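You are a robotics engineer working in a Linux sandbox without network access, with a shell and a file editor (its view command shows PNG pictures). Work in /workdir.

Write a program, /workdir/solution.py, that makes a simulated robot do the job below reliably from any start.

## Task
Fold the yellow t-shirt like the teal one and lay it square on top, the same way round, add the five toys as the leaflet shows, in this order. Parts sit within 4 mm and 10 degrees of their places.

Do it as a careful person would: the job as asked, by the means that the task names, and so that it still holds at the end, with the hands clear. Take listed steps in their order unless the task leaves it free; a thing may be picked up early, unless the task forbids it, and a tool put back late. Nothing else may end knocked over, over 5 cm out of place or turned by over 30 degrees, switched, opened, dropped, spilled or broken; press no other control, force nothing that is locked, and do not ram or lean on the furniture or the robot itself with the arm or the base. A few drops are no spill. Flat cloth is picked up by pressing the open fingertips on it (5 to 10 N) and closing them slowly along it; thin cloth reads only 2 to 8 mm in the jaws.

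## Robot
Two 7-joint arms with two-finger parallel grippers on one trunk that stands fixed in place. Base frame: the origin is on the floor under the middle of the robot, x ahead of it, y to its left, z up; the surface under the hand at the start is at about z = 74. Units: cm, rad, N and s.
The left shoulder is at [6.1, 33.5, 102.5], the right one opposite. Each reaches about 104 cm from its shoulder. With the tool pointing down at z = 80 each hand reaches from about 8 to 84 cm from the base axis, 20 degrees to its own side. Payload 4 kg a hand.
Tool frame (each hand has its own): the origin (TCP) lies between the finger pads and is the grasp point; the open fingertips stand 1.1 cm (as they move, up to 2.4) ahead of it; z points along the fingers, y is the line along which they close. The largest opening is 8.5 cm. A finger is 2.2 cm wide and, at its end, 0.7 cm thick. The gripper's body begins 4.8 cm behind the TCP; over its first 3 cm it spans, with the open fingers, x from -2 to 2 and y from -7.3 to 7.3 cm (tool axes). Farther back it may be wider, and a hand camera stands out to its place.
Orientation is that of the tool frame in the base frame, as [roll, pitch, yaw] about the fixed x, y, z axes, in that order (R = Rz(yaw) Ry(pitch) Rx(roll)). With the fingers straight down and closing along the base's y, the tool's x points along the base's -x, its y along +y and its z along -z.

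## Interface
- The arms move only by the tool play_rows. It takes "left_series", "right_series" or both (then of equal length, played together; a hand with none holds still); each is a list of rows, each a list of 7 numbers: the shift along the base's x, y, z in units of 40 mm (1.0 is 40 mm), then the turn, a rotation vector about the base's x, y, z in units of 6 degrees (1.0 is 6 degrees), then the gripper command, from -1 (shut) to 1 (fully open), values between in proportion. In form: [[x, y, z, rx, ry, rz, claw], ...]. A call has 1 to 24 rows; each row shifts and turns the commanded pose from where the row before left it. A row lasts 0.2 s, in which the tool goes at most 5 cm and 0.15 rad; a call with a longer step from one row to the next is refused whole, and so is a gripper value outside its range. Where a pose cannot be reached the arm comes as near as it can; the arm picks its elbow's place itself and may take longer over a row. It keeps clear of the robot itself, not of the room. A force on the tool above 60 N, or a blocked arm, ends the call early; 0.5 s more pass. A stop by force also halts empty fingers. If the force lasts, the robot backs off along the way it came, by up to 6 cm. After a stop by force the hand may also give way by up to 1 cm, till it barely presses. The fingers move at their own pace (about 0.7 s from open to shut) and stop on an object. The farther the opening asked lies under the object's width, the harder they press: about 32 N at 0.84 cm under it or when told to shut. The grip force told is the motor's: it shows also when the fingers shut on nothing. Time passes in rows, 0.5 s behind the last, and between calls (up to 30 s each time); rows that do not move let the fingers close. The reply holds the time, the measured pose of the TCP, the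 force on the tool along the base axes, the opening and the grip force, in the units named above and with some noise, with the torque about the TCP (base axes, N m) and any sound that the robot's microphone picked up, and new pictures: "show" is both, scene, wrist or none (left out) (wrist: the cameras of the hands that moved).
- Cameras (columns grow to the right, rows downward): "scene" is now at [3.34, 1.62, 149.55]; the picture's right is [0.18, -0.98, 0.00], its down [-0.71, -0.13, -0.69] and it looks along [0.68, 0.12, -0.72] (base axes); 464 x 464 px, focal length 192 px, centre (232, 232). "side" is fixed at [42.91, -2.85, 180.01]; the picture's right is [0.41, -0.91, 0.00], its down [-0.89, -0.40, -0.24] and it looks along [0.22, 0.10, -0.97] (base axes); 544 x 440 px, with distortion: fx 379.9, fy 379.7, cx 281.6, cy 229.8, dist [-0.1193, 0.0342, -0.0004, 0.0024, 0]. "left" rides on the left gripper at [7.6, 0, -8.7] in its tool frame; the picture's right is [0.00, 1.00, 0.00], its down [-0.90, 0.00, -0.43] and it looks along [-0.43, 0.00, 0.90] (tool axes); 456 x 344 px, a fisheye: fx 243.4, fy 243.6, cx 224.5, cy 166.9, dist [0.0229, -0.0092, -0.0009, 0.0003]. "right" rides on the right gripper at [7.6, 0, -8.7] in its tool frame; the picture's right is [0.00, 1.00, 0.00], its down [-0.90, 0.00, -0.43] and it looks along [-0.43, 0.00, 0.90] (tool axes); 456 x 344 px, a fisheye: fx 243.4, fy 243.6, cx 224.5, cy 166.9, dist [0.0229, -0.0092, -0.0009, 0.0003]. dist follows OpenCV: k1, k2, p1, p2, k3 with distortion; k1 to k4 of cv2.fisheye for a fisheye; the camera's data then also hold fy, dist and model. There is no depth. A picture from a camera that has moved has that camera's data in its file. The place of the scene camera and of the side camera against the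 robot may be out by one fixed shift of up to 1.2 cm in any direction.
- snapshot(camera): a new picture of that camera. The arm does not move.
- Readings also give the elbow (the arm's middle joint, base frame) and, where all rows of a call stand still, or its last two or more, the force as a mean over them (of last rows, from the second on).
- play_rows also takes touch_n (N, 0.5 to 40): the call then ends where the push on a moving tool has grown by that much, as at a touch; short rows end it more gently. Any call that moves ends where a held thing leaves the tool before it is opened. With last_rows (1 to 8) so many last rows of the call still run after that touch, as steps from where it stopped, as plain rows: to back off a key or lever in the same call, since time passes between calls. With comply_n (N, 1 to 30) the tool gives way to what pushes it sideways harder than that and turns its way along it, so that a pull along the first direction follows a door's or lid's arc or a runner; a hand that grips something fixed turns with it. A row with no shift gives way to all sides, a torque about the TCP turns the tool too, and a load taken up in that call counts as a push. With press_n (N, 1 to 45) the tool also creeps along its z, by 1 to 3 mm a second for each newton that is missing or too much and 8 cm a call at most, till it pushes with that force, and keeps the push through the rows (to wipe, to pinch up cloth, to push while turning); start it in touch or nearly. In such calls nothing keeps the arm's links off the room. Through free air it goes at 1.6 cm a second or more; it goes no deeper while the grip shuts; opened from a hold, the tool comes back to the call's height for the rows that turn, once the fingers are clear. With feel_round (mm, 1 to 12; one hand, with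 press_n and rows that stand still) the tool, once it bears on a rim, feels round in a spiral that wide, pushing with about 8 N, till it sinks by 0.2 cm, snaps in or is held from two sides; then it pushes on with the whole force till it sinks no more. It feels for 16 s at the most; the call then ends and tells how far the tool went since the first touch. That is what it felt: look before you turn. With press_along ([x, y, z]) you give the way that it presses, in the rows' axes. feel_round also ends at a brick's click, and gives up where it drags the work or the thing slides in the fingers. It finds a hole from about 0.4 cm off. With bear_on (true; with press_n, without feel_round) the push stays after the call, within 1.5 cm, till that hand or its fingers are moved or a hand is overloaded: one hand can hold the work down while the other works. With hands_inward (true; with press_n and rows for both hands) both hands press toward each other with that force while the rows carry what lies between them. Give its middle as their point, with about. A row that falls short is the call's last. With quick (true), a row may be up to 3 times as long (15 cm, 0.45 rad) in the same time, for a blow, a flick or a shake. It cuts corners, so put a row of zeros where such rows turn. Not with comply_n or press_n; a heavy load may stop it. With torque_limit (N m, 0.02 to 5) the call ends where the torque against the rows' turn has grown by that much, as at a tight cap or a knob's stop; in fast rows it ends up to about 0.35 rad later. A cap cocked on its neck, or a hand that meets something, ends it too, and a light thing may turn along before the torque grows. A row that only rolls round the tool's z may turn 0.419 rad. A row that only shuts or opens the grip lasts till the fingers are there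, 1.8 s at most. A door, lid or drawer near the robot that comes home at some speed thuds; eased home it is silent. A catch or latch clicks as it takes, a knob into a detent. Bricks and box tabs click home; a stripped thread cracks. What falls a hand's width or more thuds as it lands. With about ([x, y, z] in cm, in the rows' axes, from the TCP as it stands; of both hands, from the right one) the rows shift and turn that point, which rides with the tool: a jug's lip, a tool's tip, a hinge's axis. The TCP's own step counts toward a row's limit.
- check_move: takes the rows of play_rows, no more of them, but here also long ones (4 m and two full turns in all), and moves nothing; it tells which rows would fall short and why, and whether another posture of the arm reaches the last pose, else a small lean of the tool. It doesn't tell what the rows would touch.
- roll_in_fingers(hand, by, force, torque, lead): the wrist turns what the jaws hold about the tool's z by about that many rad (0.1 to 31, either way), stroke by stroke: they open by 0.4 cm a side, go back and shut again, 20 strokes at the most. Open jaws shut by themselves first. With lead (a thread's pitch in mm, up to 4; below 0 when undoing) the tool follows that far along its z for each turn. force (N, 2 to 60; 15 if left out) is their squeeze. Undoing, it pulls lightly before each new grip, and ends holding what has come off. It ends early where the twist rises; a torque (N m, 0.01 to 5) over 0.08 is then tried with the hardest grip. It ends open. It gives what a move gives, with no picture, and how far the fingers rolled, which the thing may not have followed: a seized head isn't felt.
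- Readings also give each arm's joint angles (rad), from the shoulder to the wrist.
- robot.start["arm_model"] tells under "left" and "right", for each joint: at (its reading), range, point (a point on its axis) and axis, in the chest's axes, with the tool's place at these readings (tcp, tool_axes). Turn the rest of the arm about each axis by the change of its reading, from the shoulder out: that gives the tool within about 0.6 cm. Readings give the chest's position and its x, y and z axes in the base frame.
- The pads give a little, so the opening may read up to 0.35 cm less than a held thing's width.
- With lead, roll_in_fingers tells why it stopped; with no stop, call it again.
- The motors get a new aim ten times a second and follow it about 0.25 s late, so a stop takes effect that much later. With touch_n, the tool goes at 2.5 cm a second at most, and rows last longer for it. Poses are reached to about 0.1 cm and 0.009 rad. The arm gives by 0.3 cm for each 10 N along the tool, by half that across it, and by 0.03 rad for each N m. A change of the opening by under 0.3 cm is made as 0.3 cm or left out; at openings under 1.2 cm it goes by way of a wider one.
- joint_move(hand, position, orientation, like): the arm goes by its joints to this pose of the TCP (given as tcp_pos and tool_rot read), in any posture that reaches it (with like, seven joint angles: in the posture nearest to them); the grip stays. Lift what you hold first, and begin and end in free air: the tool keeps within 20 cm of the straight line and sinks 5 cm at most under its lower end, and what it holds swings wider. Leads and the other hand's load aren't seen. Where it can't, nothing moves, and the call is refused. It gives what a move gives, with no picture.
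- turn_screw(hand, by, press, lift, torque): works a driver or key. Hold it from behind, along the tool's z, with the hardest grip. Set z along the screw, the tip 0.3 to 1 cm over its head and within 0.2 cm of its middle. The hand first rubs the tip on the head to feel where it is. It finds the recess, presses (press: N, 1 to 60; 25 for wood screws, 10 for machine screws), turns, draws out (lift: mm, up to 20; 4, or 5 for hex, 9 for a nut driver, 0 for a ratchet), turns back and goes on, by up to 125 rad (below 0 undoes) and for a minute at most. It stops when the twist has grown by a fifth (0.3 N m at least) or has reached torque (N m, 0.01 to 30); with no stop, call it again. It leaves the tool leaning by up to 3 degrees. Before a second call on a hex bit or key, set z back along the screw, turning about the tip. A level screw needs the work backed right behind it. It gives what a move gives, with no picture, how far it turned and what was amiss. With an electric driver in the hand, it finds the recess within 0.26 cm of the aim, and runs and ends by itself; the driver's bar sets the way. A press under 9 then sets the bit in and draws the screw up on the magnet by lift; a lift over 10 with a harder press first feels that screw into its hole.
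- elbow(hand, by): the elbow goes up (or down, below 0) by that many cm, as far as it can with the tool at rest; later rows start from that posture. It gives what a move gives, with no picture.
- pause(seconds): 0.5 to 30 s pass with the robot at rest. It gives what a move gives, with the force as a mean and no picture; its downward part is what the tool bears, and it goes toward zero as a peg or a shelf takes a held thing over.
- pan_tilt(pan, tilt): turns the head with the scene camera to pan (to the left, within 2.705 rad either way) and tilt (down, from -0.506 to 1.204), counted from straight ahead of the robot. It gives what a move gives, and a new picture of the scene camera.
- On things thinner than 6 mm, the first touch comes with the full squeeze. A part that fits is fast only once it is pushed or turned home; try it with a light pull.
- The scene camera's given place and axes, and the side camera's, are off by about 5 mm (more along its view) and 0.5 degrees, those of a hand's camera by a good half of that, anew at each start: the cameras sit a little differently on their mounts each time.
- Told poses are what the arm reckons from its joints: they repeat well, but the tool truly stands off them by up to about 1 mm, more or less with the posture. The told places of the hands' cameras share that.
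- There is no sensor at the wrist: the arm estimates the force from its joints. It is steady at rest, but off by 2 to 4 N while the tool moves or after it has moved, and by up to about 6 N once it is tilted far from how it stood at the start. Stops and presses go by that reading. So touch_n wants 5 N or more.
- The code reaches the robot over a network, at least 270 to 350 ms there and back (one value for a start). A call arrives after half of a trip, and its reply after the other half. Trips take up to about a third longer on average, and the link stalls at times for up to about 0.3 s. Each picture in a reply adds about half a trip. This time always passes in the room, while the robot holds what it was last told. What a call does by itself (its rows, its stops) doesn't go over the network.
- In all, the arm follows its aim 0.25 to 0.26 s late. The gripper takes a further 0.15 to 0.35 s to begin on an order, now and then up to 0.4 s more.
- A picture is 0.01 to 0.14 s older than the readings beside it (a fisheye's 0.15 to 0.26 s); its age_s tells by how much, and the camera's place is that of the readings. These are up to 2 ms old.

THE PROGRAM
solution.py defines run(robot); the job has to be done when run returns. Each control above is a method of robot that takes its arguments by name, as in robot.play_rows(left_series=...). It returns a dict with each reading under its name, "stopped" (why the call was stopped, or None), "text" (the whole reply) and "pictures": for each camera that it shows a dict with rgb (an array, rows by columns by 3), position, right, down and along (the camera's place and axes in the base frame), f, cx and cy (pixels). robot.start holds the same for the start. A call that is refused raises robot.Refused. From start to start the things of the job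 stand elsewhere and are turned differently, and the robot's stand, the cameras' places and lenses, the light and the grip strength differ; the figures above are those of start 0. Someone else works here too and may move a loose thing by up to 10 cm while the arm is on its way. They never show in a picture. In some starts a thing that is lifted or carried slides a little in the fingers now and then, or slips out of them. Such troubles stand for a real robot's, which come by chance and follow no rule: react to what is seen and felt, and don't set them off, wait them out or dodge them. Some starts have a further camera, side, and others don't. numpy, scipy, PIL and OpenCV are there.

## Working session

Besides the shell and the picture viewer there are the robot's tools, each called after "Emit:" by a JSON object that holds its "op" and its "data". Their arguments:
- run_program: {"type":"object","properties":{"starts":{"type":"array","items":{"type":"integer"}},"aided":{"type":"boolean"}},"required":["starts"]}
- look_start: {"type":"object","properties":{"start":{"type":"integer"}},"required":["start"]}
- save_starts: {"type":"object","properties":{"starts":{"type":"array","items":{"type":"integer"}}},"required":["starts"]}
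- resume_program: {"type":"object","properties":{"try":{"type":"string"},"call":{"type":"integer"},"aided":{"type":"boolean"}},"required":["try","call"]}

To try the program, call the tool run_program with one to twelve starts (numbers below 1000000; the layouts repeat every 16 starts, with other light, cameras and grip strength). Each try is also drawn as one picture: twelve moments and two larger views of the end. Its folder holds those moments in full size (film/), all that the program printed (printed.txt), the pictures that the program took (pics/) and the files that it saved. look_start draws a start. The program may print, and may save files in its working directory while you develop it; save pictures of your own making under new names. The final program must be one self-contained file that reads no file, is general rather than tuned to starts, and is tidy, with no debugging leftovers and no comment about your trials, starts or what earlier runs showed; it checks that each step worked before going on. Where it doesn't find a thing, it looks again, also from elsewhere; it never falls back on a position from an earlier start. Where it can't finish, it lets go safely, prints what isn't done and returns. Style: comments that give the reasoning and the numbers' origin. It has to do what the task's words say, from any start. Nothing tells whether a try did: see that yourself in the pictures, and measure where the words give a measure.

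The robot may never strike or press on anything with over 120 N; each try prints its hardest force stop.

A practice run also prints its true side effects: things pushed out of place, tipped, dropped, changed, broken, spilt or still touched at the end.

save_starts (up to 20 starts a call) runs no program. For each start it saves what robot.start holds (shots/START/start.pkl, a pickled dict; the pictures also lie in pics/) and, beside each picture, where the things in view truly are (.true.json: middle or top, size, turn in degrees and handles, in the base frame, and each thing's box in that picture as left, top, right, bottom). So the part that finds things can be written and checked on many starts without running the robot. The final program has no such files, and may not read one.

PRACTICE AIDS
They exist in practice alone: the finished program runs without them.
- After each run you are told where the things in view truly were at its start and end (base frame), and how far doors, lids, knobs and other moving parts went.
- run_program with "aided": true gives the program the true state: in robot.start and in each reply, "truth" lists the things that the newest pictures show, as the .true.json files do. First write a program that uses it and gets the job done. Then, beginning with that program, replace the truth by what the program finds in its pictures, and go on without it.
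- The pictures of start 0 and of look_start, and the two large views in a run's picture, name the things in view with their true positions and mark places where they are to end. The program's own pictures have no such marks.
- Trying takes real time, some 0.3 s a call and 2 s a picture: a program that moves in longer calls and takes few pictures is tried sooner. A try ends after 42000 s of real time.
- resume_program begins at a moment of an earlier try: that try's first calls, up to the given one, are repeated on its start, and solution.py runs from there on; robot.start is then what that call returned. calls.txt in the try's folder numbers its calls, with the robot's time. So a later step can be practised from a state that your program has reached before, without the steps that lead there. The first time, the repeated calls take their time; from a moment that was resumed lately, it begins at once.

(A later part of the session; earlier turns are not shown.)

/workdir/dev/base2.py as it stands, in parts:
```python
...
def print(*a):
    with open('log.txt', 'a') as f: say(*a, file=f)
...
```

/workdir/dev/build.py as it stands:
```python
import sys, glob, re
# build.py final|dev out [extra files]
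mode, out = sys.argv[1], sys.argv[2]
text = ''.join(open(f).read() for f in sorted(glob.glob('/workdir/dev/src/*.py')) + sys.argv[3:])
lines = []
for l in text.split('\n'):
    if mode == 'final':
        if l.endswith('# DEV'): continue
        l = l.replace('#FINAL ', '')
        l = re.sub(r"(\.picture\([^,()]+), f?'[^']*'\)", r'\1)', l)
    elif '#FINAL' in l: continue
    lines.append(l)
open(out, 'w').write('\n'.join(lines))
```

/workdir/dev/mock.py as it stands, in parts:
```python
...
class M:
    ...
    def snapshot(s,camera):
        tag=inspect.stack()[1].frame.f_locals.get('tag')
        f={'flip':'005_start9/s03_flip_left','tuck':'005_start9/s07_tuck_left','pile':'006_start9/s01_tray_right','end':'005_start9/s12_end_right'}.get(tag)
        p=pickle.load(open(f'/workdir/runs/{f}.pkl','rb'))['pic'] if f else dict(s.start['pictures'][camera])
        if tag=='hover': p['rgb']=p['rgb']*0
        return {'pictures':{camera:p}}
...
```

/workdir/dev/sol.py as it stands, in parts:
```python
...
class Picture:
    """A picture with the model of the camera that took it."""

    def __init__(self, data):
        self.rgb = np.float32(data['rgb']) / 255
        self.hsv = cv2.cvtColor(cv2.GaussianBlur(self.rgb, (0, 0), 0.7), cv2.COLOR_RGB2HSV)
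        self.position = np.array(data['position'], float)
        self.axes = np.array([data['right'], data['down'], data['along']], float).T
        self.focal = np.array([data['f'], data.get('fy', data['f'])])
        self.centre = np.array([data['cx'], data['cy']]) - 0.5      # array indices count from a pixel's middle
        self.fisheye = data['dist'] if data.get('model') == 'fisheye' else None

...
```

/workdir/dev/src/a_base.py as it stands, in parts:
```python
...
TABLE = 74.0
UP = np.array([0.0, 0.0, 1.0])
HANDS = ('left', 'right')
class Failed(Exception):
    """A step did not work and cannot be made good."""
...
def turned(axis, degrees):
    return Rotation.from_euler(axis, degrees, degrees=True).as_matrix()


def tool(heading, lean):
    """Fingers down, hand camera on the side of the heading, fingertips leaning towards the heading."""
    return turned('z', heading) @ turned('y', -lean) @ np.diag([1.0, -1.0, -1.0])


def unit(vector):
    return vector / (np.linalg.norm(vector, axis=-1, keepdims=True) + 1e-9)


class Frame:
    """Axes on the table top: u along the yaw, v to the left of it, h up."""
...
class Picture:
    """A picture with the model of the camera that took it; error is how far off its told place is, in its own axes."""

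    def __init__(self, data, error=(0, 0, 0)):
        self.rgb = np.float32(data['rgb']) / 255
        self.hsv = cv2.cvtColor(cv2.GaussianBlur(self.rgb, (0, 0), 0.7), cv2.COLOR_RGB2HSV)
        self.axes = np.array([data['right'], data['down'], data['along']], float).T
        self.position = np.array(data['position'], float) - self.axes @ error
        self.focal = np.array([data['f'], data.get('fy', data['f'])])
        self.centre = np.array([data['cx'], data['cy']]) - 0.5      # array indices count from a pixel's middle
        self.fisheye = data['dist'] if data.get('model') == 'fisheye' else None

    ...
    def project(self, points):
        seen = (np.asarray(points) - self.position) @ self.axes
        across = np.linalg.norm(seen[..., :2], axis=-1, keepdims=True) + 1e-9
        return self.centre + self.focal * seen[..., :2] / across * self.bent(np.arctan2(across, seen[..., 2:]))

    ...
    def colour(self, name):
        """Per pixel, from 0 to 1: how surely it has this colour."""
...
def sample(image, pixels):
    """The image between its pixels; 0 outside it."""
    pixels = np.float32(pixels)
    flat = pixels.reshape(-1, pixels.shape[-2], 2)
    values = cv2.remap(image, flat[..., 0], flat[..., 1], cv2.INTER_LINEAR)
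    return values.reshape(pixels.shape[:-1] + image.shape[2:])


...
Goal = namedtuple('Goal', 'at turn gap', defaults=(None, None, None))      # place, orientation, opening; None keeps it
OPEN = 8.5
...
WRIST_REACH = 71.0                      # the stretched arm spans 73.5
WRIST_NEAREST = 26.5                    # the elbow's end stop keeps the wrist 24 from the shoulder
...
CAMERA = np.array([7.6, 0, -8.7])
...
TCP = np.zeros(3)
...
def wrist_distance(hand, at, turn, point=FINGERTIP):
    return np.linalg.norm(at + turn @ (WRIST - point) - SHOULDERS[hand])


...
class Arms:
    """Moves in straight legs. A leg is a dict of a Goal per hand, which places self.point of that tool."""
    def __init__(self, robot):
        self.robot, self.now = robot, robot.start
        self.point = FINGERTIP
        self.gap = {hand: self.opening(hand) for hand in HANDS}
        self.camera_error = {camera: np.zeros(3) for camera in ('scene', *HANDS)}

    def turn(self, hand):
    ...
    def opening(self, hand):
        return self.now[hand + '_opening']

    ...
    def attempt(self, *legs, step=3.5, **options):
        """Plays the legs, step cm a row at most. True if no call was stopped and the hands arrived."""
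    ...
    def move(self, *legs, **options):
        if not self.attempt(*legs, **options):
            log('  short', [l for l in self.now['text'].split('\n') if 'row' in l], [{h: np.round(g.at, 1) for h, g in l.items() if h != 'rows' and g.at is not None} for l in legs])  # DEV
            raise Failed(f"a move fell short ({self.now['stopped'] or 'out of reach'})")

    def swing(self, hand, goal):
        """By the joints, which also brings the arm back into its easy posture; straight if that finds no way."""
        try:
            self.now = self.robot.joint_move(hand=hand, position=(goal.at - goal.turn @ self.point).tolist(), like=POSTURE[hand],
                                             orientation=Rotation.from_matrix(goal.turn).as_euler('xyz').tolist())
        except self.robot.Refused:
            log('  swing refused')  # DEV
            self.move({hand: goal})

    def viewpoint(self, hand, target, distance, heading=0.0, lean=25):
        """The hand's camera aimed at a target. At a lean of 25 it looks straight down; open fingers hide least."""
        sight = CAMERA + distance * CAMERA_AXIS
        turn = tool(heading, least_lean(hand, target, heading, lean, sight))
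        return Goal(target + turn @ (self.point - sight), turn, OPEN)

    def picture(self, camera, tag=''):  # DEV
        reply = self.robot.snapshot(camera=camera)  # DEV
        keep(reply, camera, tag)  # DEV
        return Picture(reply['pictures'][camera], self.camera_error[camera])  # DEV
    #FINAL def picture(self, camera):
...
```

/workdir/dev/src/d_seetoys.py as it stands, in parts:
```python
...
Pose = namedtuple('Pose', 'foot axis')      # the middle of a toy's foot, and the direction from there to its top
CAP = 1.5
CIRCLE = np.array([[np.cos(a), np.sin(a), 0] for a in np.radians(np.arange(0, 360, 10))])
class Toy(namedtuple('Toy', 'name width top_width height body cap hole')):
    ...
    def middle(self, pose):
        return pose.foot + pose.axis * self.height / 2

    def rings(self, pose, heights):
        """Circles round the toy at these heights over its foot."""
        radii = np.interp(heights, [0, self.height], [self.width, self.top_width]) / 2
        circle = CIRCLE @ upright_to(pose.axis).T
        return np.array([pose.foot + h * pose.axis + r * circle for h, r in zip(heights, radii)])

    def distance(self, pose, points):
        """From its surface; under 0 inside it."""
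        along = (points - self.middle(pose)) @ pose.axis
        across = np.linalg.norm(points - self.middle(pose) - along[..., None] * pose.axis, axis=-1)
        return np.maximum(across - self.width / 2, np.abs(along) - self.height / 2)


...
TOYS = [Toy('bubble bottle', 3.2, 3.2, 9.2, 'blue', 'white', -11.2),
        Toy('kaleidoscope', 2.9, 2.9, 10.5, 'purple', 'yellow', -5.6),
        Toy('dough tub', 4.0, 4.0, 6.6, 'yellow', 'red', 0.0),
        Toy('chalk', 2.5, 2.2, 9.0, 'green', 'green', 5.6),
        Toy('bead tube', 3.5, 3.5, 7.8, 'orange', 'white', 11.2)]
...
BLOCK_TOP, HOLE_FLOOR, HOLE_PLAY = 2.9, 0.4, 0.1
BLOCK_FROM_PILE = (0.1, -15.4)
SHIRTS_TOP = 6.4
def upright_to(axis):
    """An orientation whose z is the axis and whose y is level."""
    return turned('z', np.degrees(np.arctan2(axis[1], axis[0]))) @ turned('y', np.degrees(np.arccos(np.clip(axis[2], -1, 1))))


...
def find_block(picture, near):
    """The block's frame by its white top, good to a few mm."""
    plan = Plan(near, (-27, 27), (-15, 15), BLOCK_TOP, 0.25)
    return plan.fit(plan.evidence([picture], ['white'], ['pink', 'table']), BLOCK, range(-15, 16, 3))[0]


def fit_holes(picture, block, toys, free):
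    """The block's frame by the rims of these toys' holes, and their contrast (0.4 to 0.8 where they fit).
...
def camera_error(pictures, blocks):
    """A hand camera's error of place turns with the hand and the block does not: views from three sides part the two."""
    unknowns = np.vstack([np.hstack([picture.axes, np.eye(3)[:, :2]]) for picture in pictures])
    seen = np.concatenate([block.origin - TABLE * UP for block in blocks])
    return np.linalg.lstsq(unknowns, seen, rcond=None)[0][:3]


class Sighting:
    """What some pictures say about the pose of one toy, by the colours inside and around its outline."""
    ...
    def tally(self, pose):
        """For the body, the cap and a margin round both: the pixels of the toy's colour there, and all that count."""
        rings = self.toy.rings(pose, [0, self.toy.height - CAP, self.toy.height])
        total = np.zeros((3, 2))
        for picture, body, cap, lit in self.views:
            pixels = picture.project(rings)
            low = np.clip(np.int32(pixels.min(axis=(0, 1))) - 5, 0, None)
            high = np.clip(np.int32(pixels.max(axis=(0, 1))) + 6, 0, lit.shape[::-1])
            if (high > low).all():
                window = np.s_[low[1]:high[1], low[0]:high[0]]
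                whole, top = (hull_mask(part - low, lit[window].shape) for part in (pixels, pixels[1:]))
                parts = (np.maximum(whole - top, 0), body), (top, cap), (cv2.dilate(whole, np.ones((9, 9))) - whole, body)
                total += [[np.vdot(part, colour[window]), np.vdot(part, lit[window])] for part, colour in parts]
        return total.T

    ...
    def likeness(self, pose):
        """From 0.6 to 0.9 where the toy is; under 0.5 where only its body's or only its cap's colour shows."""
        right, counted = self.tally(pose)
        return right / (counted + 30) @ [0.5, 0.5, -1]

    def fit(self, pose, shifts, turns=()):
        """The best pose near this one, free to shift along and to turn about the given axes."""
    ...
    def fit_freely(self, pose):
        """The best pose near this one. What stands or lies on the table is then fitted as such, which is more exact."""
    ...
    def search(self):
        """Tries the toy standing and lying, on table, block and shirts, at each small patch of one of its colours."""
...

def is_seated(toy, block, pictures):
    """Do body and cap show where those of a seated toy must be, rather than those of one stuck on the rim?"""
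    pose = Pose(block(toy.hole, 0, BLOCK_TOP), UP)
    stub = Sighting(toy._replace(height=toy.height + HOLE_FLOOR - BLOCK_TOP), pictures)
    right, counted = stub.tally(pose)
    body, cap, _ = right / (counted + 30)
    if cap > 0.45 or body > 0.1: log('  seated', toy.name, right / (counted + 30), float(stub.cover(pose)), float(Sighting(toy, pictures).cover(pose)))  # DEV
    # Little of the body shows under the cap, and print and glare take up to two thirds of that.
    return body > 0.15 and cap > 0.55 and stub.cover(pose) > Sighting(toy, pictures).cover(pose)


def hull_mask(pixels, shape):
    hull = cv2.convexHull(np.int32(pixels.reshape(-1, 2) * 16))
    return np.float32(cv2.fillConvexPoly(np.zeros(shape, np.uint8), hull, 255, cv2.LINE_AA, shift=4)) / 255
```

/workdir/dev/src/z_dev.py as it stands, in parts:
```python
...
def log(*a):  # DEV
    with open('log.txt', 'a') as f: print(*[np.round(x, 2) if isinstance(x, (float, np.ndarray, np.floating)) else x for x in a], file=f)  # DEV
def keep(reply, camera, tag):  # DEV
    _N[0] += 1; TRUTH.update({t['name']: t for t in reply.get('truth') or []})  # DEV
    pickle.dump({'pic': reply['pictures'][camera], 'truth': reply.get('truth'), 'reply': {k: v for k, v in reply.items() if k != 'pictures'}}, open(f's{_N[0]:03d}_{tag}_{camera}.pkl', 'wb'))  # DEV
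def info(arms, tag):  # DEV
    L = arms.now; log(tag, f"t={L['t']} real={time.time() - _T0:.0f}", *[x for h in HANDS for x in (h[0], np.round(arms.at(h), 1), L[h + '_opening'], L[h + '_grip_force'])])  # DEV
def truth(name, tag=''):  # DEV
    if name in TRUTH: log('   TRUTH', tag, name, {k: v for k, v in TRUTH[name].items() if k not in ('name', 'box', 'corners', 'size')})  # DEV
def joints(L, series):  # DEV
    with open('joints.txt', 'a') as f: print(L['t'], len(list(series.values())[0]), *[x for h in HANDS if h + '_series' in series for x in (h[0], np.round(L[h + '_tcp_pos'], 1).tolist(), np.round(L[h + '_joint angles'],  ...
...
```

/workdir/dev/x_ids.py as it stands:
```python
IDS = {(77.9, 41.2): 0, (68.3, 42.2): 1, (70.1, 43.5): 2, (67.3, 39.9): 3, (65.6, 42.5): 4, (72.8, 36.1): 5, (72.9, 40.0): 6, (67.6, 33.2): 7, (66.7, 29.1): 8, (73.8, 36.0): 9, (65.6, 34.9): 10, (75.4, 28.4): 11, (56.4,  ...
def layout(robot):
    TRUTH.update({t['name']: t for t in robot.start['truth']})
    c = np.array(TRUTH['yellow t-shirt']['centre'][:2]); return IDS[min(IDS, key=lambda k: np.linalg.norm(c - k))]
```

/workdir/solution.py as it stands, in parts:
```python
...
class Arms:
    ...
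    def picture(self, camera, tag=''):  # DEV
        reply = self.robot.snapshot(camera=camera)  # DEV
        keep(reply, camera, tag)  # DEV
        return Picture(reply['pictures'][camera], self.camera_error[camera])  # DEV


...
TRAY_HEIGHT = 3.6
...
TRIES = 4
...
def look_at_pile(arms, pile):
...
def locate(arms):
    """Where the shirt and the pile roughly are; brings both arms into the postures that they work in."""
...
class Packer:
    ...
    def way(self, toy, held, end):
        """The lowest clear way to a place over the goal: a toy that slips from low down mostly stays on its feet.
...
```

```bash
cd /workdir; python3 - <<'E'
p='dev/src/d_seetoys.py'; s=open(p).read()
a="""                whole, top = (hull_mask(part - low, lit[window].shape) for part in (pixels, pixels[1:]))
                parts = (np.maximum(whole - top, 0), body), (top, cap), (cv2.dilate(whole, np.ones((9, 9))) - whole, body)
"""
b="""                lower, upper = (hull_mask(part - low, lit[window].shape) for part in (pixels[:2], pixels[1:]))
                whole = np.maximum(lower, upper)
                # Whichever of the two is on the camera's side hides the other.
                top = upper if (picture.position - rings[1, 0]) @ pose.axis > 0 else whole - lower
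                parts = (whole - top, body), (top, cap), (cv2.dilate(whole, np.ones((9, 9))) - whole, body)
"""
assert a in s; s=s.replace(a,b).replace("CAP = 1.5","CAP = 1.4"); open(p,'w').write(s)
E
python3 dev/build.py dev solution.py dev/x_ids.py dev/x_toys.py; python3 /tmp/t12.py
```

```text
true [ 58.8 -35.8  75.6] [1. 0. 0.] [0.86 0.8  0.22] [4545.34  735.09 2325.09] 0.61 3807
true fit [ 58.72 -35.71  75.6 ] [ 1.   -0.06  0.  ] [0.87 0.83 0.21] [4512.52  738.16 2323.43] 0.64 3921
search [ 58.71 -35.71  75.6 ] [ 1.   -0.06  0.  ] [0.87 0.82 0.21] [4511.03  738.43 2316.02] 0.64 3920
true [ 58.8 -35.8  75.6] [1. 0. 0.] [0.86 0.82 0.31] [4233.76  707.15 1558.64] 0.53 3623
true fit [ 58.73 -35.72  75.6 ] [ 1.   -0.05  0.  ] [0.88 0.84 0.29] [4198.68  716.67 1566.44] 0.56 3738
search [ 58.73 -35.74  75.6 ] [ 1.   -0.06  0.  ] [0.87 0.84 0.29] [4203.01  717.25 1571.83] 0.56 3738
true [ 54.6 -29.7  77.5] [ 0.   -0.9  -0.44] [0.91 0.66 0.05] [5730.88  577.91 2479.45] 0.73 4959
true fit [ 54.59 -29.58  77.74] [-0.01 -0.85 -0.53] [0.93 0.81 0.03] [5639.92  542.5  2383.59] 0.84 5298
search [ 54.58 -29.58  77.73] [-0.   -0.85 -0.53] [0.93 0.81 0.03] [5637.86  542.84 2386.23] 0.84 5298
again [ 54.56 -29.58  77.57] [ 0.   -0.86 -0.51] [0.93 0.8  0.04] [5630.36  548.81 2403.67] 0.83 5282
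again [ 54.6  -29.57  77.76] [-0.01 -0.85 -0.53] [0.93 0.81 0.03] [5643.94  541.85 2380.05] 0.84 5301
true [ 54.6 -29.7  77.5] [ 0.   -0.9  -0.44] [0.92 0.73 0.11] [5281.91  525.75 1405.15] 0.71 4783
true fit [ 54.5  -29.59  77.61] [ 0.01 -0.86 -0.52] [0.94 0.85 0.04] [5286.45  520.7  1269.9 ] 0.85 5129
search [ 54.5  -29.6   77.61] [ 0.01 -0.86 -0.52] [0.94 0.85 0.04] [5279.93  519.37 1270.6 ] 0.85 5132
again [ 54.5  -29.58  77.61] [ 0.   -0.85 -0.52] [0.94 0.85 0.04] [5271.66  519.4  1264.11] 0.85 5132
again [ 54.5  -29.57  77.48] [ 0.01 -0.87 -0.49] [0.94 0.85 0.05] [5271.92  529.87 1276.63] 0.84 5117
true fit [ 48.82 -30.37  78.1 ] [-0.05 -0.02 -1.  ] [0.85 0.09 0.03] [3982.64  227.3  2155.05] 0.44 2634
```

```bash
cd /workdir; python3 - <<'E'
import re,glob,numpy as np
D={}
for f in glob.glob('runs/015_start*/log.txt'):
    for m in re.finditer(r'seated (.*?) \[(.*?)\] (\S+) (\S+)',open(f).read()):
        D.setdefault(m.group(1),[]).append([*map(float,m.group(2).split()),float(m.group(3)),float(m.group(4)),int(re.search(r'start(\d+)',f).group(1))])
np.set_printoptions(suppress=True,precision=2,linewidth=200)
for k,v in D.items():
    v=np.array(v); ok=(v[:,0]>.15)&(v[:,1]>.55)&(v[:,3]>v[:,4]); w=v[ok]
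    print(k,len(w),'min',w.min(axis=0)[:2],'median',np.median(w,axis=0)[:2],'least diff',(w[:,3]-w[:,4]).min()); print('   rejected',v[~ok][:6].tolist())
E
```

```text
bubble bottle 60 min [0.3  0.71] median [0.38 0.79] least diff 1977.78
   rejected []
kaleidoscope 31 min [0.5  0.64] median [0.64 0.85] least diff 450.95000000000005
   rejected [[0.23, 0.0, 0.12, -2201.92, -3498.18, 6.0], [0.21, 0.0, 0.12, -2194.09, -3496.79, 6.0], [0.23, 0.0, 0.13, -2181.62, -3492.64, 6.0], [0.22, 0.0, 0.13, -2169.56, -3457.07, 6.0], [0.22, 0.0, 0.12, -2225.16, -3525.04, 6.0], [0.22, 0.0, 0.12, -2194.0, -3500.75, 6.0]]
dough tub 18 min [0.43 0.76] median [0.78 0.81] least diff 1329.67
   rejected [[0.65, 0.2, 0.09, -1984.45, -2821.86, 12.0], [0.15, 0.0, 0.03, -1492.87, -2446.37, 3.0], [0.15, 0.0, 0.04, -1448.81, -2383.7, 3.0]]
chalk 10 min [0.85 0.8 ] median [0.89 0.86] least diff 637.0799999999999
   rejected []
bead tube 5 min [0.71 0.78] median [0.74 0.83] least diff 2626.8
   rejected []
```

```bash
cd /workdir; cp dev/src/e_toys.py dev/old_e_toys_015.py; cat > dev/src/e_toys.py <<'E'


# ---------------------------------------------------------------- the toys

LEAN = 15           # lets the hand camera see the toy between the fingers
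ABOVE = 15.0        # with the TCP this high, the fingertips pass 2 over the tallest toy
# A toy that falls far tips over and may roll off the table. So its foot is carried just over the table up to a
# place beside the tray, and only from there on 1.2 over the tray's wall.
LOW, HIGH = 1.0, TRAY_HEIGHT + 1.2
BESIDE_TRAY = list(product(range(-14, 17, 3), (-7, -12, -18)))
# Boxes in the block's frame: table, tray, shirts, and the strip behind the tray where the leaflet stands.
FIXTURES = np.array([[(-99, -99, -9), (99, 99, 0)], [(-14.6, -3.6, 0), (14.6, 28, TRAY_HEIGHT)],
                     [(-12, 5, 0), (12, 26, SHIRTS_TOP)], [(22, -19, 0), (50, 35, 27)]])
Leg = namedtuple('Leg', 'cost start end')


def hand_points(gap):
    """Corners of the fingers, their links, the gripper's body and the camera, in the tool frame."""
    side = gap / 2
    profile = [(1.1, side + 0.7, 2.2), (1.1, side + 1.4, -1), (1.4, side + 2.8, -3), (2, 7, -5), (2, 3.5, -5), (2, 0, -5),
               (2, 7, -8), (4.5, 3, -12), (4.5, 0, -12), (4.5, 3, -20), (4.5, 0, -20)]
    signs = np.array(list(product((-1, 1), repeat=3)))
    return np.vstack([(np.array(profile)[:, None] * signs[1::2]).reshape(-1, 3), CAMERA + 2 * signs])


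def at_height(goal, z):
    return goal._replace(at=np.append(goal.at[:2], z))


def over(goal, height=ABOVE):
    return at_height(goal, max(goal.at[2], TABLE + height))


class Packer:
    """Seats the toys with the right hand. A held toy's pose is given in the tool frame."""

    def __init__(self, arms, pile):
        self.arms = arms
        arms.move({'left': Goal(pile(-5, 36, 25), tool(-45, 30), OPEN)})
        arms.point = TCP
        self.camera = CAMERA
        self.block = Frame(pile(*BLOCK_FROM_PILE), pile.yaw)
        self.poses, self.loose = {}, list(TOYS)

    # ---- moving

    def here(self):
        return Goal(self.arms.at('right'), self.arms.turn('right'))

    def go(self, *goals, step=2.5):
        return self.arms.attempt(*({'right': goal} for goal in goals), step=step)

    def can(self, *goals):
        return self.arms.can(*({'right': goal} for goal in goals))

    def travel(self, goal):
        """Straight up out of the toys, then across to the goal or to a place over it."""
        if not self.go(over(self.here()), over(goal), step=3.5):
            log('  travel by joints', [l for l in self.arms.now['text'].split('\n') if 'row' in l])  # DEV
            # A joint is at its end. On a way by the joints the tool may sink by 5 cm.
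            self.go(over(self.here(), ABOVE + 7))
            self.arms.swing('right', over(goal, ABOVE + 7))
            self.arms.move({'right': over(goal)})

    def lower(self, z):
        """Goes down to this height or till it touches, and tells how far it stayed over it."""
        self.arms.attempt({'right': at_height(self.here(), z)}, step=0.5, touch_n=6)
        return self.here().at[2] - z

    def set_gap(self, gap):
        self.arms.attempt({'right': Goal(gap=gap)}, {'right': Goal(), 'rows': 2})

    # ---- looking

    def picture(self, tag):
        """The camera's told place strays by up to 3 mm against the tool, so it is reckoned from the tool at rest."""
        self.arms.now = self.arms.robot.pause(seconds=0.5)
        picture = self.arms.picture('right', tag)
        picture.position = self.here().at + self.here().turn @ self.camera
        return picture

    def look(self, target, distance, heading, lean):
        self.travel(self.arms.viewpoint('right', target, distance, self.block.yaw + heading, lean))
        return self.picture('look')

    def look_round(self):
        """Two pictures of the toys from opposite sides, and one from straight over the block."""
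        return [self.look(self.block(0, -15, 3), 30, 65, 35), self.look(self.block(0, -4, 3), 30, -80, 35),
                self.look(self.block(-2, 0, 3), 26, 0, 25)]

    def calibrate(self):
        """The camera sits some mm off its place on the hand, more than a hole allows; the empty holes show how much."""
        for _ in range(TRIES):
            pictures = self.look_round()
            self.block = find_block(pictures[-1], self.block)
            blocks, contrasts = zip(*(fit_holes(picture, find_block(picture, self.block), TOYS, 4) for picture in pictures))
            error = camera_error(pictures, blocks)
            places = np.array([block.origin - picture.axes @ error for block, picture in zip(blocks, pictures)])
            log('calibrate', error, np.array(contrasts), places.ravel(), [round(b.yaw, 2) for b in blocks]); truth('gift tray')  # DEV
            if min(contrasts) > 0.25 and np.ptp(places, axis=0).max() < 0.4:
                self.camera = self.camera - self.here().turn.T @ pictures[-1].axes @ error
                self.block = Frame(places[-1], blocks[-1].yaw)
                return
        raise Failed('the holes in the block are not to be seen')

    def survey(self):
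        """Looks where the block and all the toys are now."""
        pictures = self.look_round()
        # The next toy's hole is left out, since it may have been filled. Under three holes do not tell the turn well.
        for start in (self.block, find_block(pictures[-1], self.block)):
            block, contrast = fit_holes(pictures[-1], start, self.loose[1:] or self.loose, 3 if len(self.loose) > 3 else 2)
            log('block', block.origin, block.yaw, float(contrast))  # DEV
            if contrast > 0.35:
                self.block = block
                break
        self.loose = [toy for toy in TOYS if not is_seated(toy, self.block, pictures)]
        self.poses = {toy: Sighting(toy, pictures).search() if toy in self.loose
                      else Pose(self.block(toy.hole, 0, HOLE_FLOOR), UP) for toy in TOYS}
        # A toy that fell may have rolled off to the side, behind the tray or towards the robot.
        for u, v in ((-10, -32), (10, -32), (8, -8), (0, 15), (-12, -12), (-10, -50), (10, -50)):
            if not self.loose or self.poses[self.loose[0]] is not None:
                break
            pictures = pictures[-1:] + [self.look(self.block(u, v), 40, 0, 25)]
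            self.poses[self.loose[0]] = Sighting(self.loose[0], pictures).search()
        for toy in self.loose: p = self.poses[toy]; log('  pose', toy.name, *(() if p is None else (toy.middle(p), p.axis, Sighting(toy, pictures).likeness(p)))); truth(toy.name.replace('chalk', 'sidewalk chalk'))  # DEV

    def look_closely(self, toy):
        """The toy's exact pose, or None if it is no longer there."""
        pose = self.poses[toy]
        if pose.axis[2] == 1:
            self.travel(self.grasp(toy))
            sighting = Sighting(toy, [self.picture('hover')])
            pose = sighting.fit(pose, np.eye(3)[:2])
        else:
            sighting = Sighting(toy, [self.look(toy.middle(pose) + [1, side, 0], 24, 0, 25) for side in (-6, 6)])
            pose = sighting.fit_freely(pose)
        log('  close', toy.name, toy.middle(pose), pose.axis, sighting.likeness(pose)); truth(toy.name.replace('chalk', 'sidewalk chalk'))  # DEV
        return pose if sighting.likeness(pose) > 0.4 else None

    def body_end(self, toy, held, most):
        """How far up the held toy the hand camera sees the colour of its body. It gets less as the toy slides down."""
        picture, hand = self.picture('held'), self.here()
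        heights = np.arange(0, most, 0.1)
        front = held.foot + heights[:, None, None] * held.axis + CIRCLE[[0, 1, 2, 3, -3, -2, -1]] * toy.width / 2
        seen = sample(picture.colour(toy.body), picture.project(hand.at + front @ hand.turn.T)).mean(axis=1) > 0.4
        log('  body end', heights[seen].max(initial=0), self.arms.opening('right'), hand.at); truth(toy.name.replace('chalk', 'sidewalk chalk'))  # DEV
        return heights[seen].max(initial=0)

    # ---- planning

    def crowding(self, toy, goal, carried=()):
        """The sum over all other things of how far, squared, the hand and what it carries come nearer to them than 1 cm."""
        points = goal.at + np.vstack([hand_points(goal.gap or toy.width), *carried]) @ goal.turn.T
        local = self.block.local(points)[:, None]
        gaps = list(np.maximum(FIXTURES[:, 0] - local, local - FIXTURES[:, 1]).max(axis=2).min(axis=0))
        gaps += [other.distance(pose, points).min() for other, pose in self.poses.items() if other != toy and pose is not None]
        return np.sum(np.clip(1 - np.array(gaps), 0, 3) ** 2)

    def grasp(self, toy):
        """The roomiest grasp in reach: from above the toy's top if it stands, else from its side."""
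        pose = self.poses[toy]
        if pose.axis[2] > 0.7:
            # Near the top, so that a toy that slips down to the table comes clear of the fingers and is not dragged
            # against the light tray. The fingertips, 2.5 lower, must also end over the tray's wall.
            at = pose.foot + max(toy.height - 1.5, 5.9) * pose.axis
            tilt = Rotation.align_vectors([pose.axis], [UP])[0].as_matrix()
            options = [(Goal(at, tilt @ tool(heading, LEAN), toy.width + 2.2), abs(heading) / 600) for heading in range(-120, 121, 15)]
        else:
            # Leaning towards the toy's foot, the hand still comes from above once the toy is upright.
            options = []
            for along, roll, (heading, lean) in product((toy.height - 1.5, 5), (0, -20, 20), ((0, 65), (0, 78), (180, -50), (180, -65))):
                turn = upright_to(pose.axis) @ turned('z', roll) @ tool(heading, lean)
                at = pose.foot + along * pose.axis - turn[:, 2] * (2.9 - toy.width / 2)     # fingertips 0.5 over the table
                options.append((Goal(at, turn, toy.width + 2.6), (abs(roll) + abs(lean) - along) / 100))
        for goal, _ in sorted(options, key=lambda option: self.crowding(toy, option[0]) + option[1]):
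            if self.can(over(goal), goal):
                return goal
        raise Failed(f'the {toy.name} is out of reach')

    def upright_at(self, held, foot, heading=0):
        """The goal at which the held toy stands upright with its foot there."""
        turn = tool(self.block.yaw + heading, np.degrees(np.arctan2(held.axis[0], -held.axis[2])))
        return Goal(foot - turn @ held.foot, turn)

    def lowest_leg(self, toy, carried, start, end):
        """The level leg between the places over two goals that costs least in crowding, height and length."""
        spin = Rotation.from_matrix(end.turn @ start.turn.T).as_rotvec()
        length = np.linalg.norm(end.at - start.at)
        parts = np.linspace(0, 1, 3 + int(length / 2.5 + 3 * np.linalg.norm(spin)))
        turns = Rotation.from_rotvec(np.outer(parts, spin)).as_matrix() @ start.turn
        legs = []
        for rise in (0, 4, 7, 11):
            a, b = (at_height(goal, max(start.at[2], end.at[2]) + rise) for goal in (start, end))
            worst = max(self.crowding(toy, Goal(a.at + (b.at - a.at) * f, turn), carried) for f, turn in zip(parts, turns))
            legs.append(Leg(worst + 0.03 * rise + 0.002 * length, a, b))
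            if worst < 0.1:
                break
        return min(legs, key=lambda leg: leg.cost)

    # ---- handling

    def holds(self, toy):
        # Empty jaws go on to the opening asked, 0.5 under the toy's width; the pads give by 0.2 at most here.
        return toy.width - 0.35 < self.arms.opening('right') < toy.width + 0.3

    def pick(self, toy):
        """Grips the toy and returns its pose in the hand, or None."""
        self.poses[toy] = pose = self.look_closely(toy)
        if pose is None:
            return None
        grasp = self.grasp(toy)
        self.travel(grasp)
        log('  grasp', grasp.at, np.degrees(Rotation.from_matrix(grasp.turn).as_euler('xyz')), float(self.crowding(toy, grasp)))  # DEV
        if self.lower(grasp.at[2]) > 0.6:
            return None
        self.set_gap(toy.width - 0.5)       # about 20 N; the toys are thin plastic, card and chalk
        info(self.arms, '  grip')  # DEV
        hand = self.here()
        held = Pose((pose.foot - hand.at) @ hand.turn * [1, 0, 1], unit(pose.axis @ hand.turn * [1, 0, 1]))   # the pads centre it
        return held if self.holds(toy) else None

    def insert(self, toy, held):
        """Carries the toy to its hole and lowers it in; if that does not work, it stands it beside the tray."""
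        gripped = self.body_end(toy, held, toy.height + 3)

        def slide():
            return gripped - self.body_end(toy, held, gripped + 0.3)

        carried = toy.rings(held, [0, 3, 6])[:, ::3]
        start = self.here()._replace(at=self.here().at + LOW * UP)
        hole = self.upright_at(held, self.block(toy.hole, 0, HIGH))
        if sabotage(self, toy, held, hole): return  # DEV
        ways = []
        for spot in [self.block.local(self.poses[toy].foot)[:2], *BESIDE_TRAY]:
            beside = self.upright_at(held, self.block(*spot, LOW))
            first, last = self.lowest_leg(toy, carried, start, beside), self.lowest_leg(toy, carried, beside, hole)
            # A short last leg also keeps the toy from passing over other holes, into which it might slip.
            ways.append((first.cost + 3 * (last.cost + self.crowding(toy, beside, carried)), first, beside, last))
        cost, first, beside, last = min(ways, key=lambda way: way[0])
        log('  way', float(cost), first.start.at, first.end.at, last.start.at, last.end.at)  # DEV
        if self.go(first.start, first.end, last.start) and slide() < 0.7 and self.go(last.end):
            self.picture('above'); truth(toy.name.replace('chalk', 'sidewalk chalk'))  # DEV
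            if self.seat(toy, at_height(hole, hole.at[2] - HIGH + HOLE_FLOOR), slide):
                return
            # It may have slid down to the fingertips, and must clear the wall even then.
            self.go(*(over(goal, hole.at[2] + 3 - TABLE) for goal in (last.end, last.start)))
        if self.holds(toy):
            self.lower(beside.at[2] - LOW - 0.5)
            info(self.arms, '  set down')  # DEV

    def seat(self, toy, goal, slide):
        """Lowers the toy into its hole. True once it is in, or has left the fingers."""
        # A hole takes the toy from 0.3 off. Rubbing it round the rim would tilt it and drag the tray, so it is
        # lifted and tried again a little aside.
        for aside in (np.zeros(3), *0.35 * CIRCLE[[9, 27, 3, 21, 15, 33]]):
            if aside.any():
                z = self.here().at[2] + 0.8
                self.go(at_height(self.here(), z), at_height(goal._replace(at=goal.at + aside), z), step=0.5)
            short = self.lower(goal.at[2] - 0.2)
            info(self.arms, f'  in {short:.2f}')  # DEV
            if short < 1.4 or not self.holds(toy) or short - slide() < 1.4:       # the rim is 2.5 over the floor
                return True
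        return False

    def stand(self, toy, held):
        """Turns a toy that had fallen over upright and stands it on a free spot beside the tray."""
        carried = toy.rings(held, [0, 3, 6])[:, ::3]
        start = self.here()._replace(at=self.here().at + 4 * UP)

        def cost(end):
            spin = Rotation.from_matrix(end.turn @ start.turn.T).magnitude()
            return self.crowding(toy, end._replace(gap=toy.width + 2.2), carried) + 0.005 * np.linalg.norm(end.at - start.at) + 0.05 * spin

        ends = [self.upright_at(held, self.block(u, v, LOW), heading)
                for (u, v), heading in product(BESIDE_TRAY, range(-180, 180, 30)) if u > -10 and v < -10]
        ends = [end for end in ends if WRIST_NEAREST + 3 < wrist_distance('right', end.at, end.turn, TCP) < WRIST_REACH - 3]
        for end in sorted(ends, key=cost)[:40]:
            leg = self.lowest_leg(toy, carried, start, end)
            if self.can(leg.start, leg.end, end, over(end)):
                log('  stand', float(cost(end)), float(leg.cost), leg.start.at, leg.end.at, end.at, np.degrees(Rotation.from_matrix(end.turn).as_euler('xyz')))  # DEV
                if self.go(leg.start, leg.end):
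                    self.lower(end.at[2] - LOW - 1)
                info(self.arms, '  stood')  # DEV
                return
        raise Failed(f'there is no room to stand the {toy.name} up')

    def run(self):
        """Each round looks afresh, so it makes no difference whether a toy was moved, slipped or fell."""
        self.calibrate()
        for _ in range(4 * len(TOYS)):
            self.survey()
            if not self.loose:
                return
            toy = self.loose[0]
            if self.poses[toy] is None:
                raise Failed(f'the {toy.name} is not to be found')
            held = self.pick(toy)
            if held is not None:
                (self.insert if self.poses[toy].axis[2] == 1 else self.stand)(toy, held)
            self.set_gap(max(self.arms.gap['right'], toy.width + 1.4))
        raise Failed(f'the {toy.name} would not go into its hole')
E
python3 - <<'E'
p='dev/src/d_seetoys.py'; s=open(p).read()
a=s.index("def is_seated"); b=s.index("def hull_mask")
s=s[:a]+'''def is_seated(toy, block, pictures):
    """Do body and cap both show where the part of a seated toy over the block must be?"""
    stub = toy._replace(height=toy.height + HOLE_FLOOR - BLOCK_TOP)
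    right, counted = Sighting(stub, pictures).tally(Pose(block(toy.hole, 0, BLOCK_TOP), UP))
    body, cap, _ = right / (counted + 30)
    if cap > 0.45 or body > 0.1: log('  seated', toy.name, right / (counted + 30))  # DEV
    return body > 0.15 and cap > 0.5        # print and glare take up to two thirds of the little that shows of the body


'''+s[b:]
open(p,'w').write(s)
p='dev/src/a_base.py'; s=open(p).read()
def rep(a,b):
    global s
    assert s.count(a)==1,(s.count(a),a); s=s.replace(a,b)
rep('''camera that took it; error is how far off its told place is, in its own axes."""''','''camera that took it."""''')
rep("def __init__(self, data, error=(0, 0, 0)):","def __init__(self, data):")
rep("np.array(data['position'], float) - self.axes @ error","np.array(data['position'], float)")
rep("        self.camera_error = {camera: np.zeros(3) for camera in ('scene', *HANDS)}\n","")
rep("keep(reply, camera, tag)  # DEV\n        return Picture(reply['pictures'][camera], self.camera_error[camera])","keep({**reply, 'now': self.now}, camera, tag)  # DEV\n        return Picture(reply['pictures'][camera])")
rep("['pictures'][camera], self.camera_error[camera])","['pictures'][camera])")
rep("""        except self.robot.Refused:
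            log('  swing refused')  # DEV
""","""            joints(self.now, {hand + '_series': []})  # DEV
        except self.robot.Refused:
            log('  swing refused')  # DEV
""")
open(p,'w').write(s)
p='dev/src/z_dev.py'; s=open(p).read()
rep("{k: v for k, v in reply.items() if k != 'pictures'}}","{k: ({a: b for a, b in v.items() if a not in ('pictures', 'truth')} if k == 'now' else v) for k, v in reply.items() if k != 'pictures'}}")
open(p,'w').write(s)
E
cat > dev/x_toys.py <<'E'
T5 = [t.name for t in TOYS]
PLAN = {4: dict.fromkeys(T5, 'topple'), 5: dict.fromkeys(T5, 'topple'), 6: dict.fromkeys(T5, 'topple'), 9: dict.fromkeys(T5, 'topple'), 8: dict.fromkeys(T5, 'topple'),
        12: {'bubble bottle': 'miss', 'kaleidoscope': 'miss', 'dough tub': 'miss', 'chalk': 'miss', 'bead tube': 'far'}}
TODO = {}; RNG = [None]
def sabotage(self, toy, held, hole):
    kind = TODO.pop(toy.name, None); arms = self.arms
    if kind: log('  SABOTAGE', kind)
    if kind == 'topple':    # lay it down at a random free place and turn
        rng = RNG[0]; carried = toy.rings(held, [0, 3, 6])[:, ::3]; start = over(self.here(), 20)
        for _ in range(400):
            yaw = rng.uniform(-180, 180); axis = np.array([np.cos(np.radians(yaw)), np.sin(np.radians(yaw)), 0])
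            foot = self.block(rng.uniform(-12, 14), rng.uniform(-22, -8), toy.width / 2 + 1) - axis * toy.height / 2
            stand = self.upright_at(held, foot, yaw + 180)
            turn = Rotation.from_rotvec(np.cross(UP, axis) * np.radians(42)).as_matrix() @ stand.turn
            goal = Goal(foot - turn @ held.foot, turn, None)
            lying = toy.rings(Pose(foot, axis), [0, 3, 6, toy.height]).reshape(-1, 3)
            if self.block.local(lying)[:, 1].max() > -4.5 or self.block.local(lying)[:, 1].min() < -26 or self.block.local(lying)[:, 0].min() < -15: continue
            if min([o.distance(p, lying).min() for o, p in self.poses.items() if o != toy and p is not None]) < 1: continue
            if self.crowding(toy, goal._replace(gap=toy.width + 3), carried) < 0.5 and self.can(start, over(goal, 20), goal, over(goal)): break
        else: log('  no place'); return False
        self.go(start, over(goal, 20)); self.lower(goal.at[2] - 1.5); self.set_gap(toy.width + 3); self.go(over(self.here())); arms.robot.pause(seconds=3)
        return True
    if kind == 'miss': hole.at[:2] += RNG[0].permutation([0.4, -0.2])
    if kind == 'far': hole.at[:2] += [0, -1.2]
    return False
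def run(robot):
    arms = Arms(robot); k = layout(robot); TODO.update(PLAN.get(k, {})); RNG[0] = np.random.default_rng(k)
    try:
        shirt, pile = locate(arms)
        pile = look_at_pile(arms, pile)
        Packer(arms, pile).run()
        print('DONE'); info(arms, 'DONE')
    except Failed as e:
        print('FAILED', e); info(arms, 'failed'); arms.picture('scene', 'failed')
E
python3 dev/build.py dev solution.py dev/x_ids.py dev/x_toys.py; sed -n 1,40p dev/mock.py
```

```text
import sys,pickle,glob,os,numpy as np,inspect
from scipy.spatial.transform import Rotation as R
sys.path.insert(0,'/workdir'); os.makedirs('/tmp/mock',exist_ok=True); os.chdir('/tmp/mock'); os.system('rm -f log.txt')
import solution
class M:
    class Refused(Exception): pass
    def __init__(s):
        s.start=pickle.load(open('/workdir/shots/9/start.pkl','rb')); s.st={k:v for k,v in s.start.items() if k!='pictures'}
        s.start['truth']=pickle.load(open('/workdir/runs/006_start9/s01_tray_right.pkl','rb'))['truth']
    def joint_move(s,hand,position,orientation,like=None): s.st[hand+'_tcp_pos']=position; s.st[hand+'_tool_rot']=orientation; return dict(s.st)
    def check_move(s,**k):
        assert all(len(v)<=24 for v in k.values()),[len(v) for v in k.values()]
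        return {'text':'every row is in reach'}
    def play_rows(s,show=None,**k):
        for h in ('left','right'):
            for r in k.get(h+'_series',[]):
                r=np.array(r); assert np.linalg.norm(r[:3])*4<=5 and np.radians(np.linalg.norm(r[3:6])*6)<=0.15,r
                s.st[h+'_tcp_pos']=list(s.st[h+'_tcp_pos']+r[:3]*4); s.st[h+'_tool_rot']=list((R.from_rotvec(np.radians(r[3:6]*6))*R.from_euler('xyz',s.st[h+'_tool_rot'])).as_euler('xyz')); s.st[h+'_opening']=max(0.6,(r[6]+1)*4.26)
        s.st['t']+=0.8+0.2*len(k.get('left_series',k.get('right_series')))
        return dict(s.st)
    def snapshot(s,camera):
        tag=inspect.stack()[1].frame.f_locals.get('tag')
        f={'flip':'005_start9/s03_flip_left','tuck':'005_start9/s07_tuck_left','pile':'006_start9/s01_tray_right','end':'005_start9/s12_end_right'}.get(tag)
        p=pickle.load(open(f'/workdir/runs/{f}.pkl','rb'))['pic'] if f else dict(s.start['pictures'][camera])
        if tag=='hover': p['rgb']=p['rgb']*0
        return {'pictures':{camera:p}}
solution.run(M()); print(open('log.txt').read())
```

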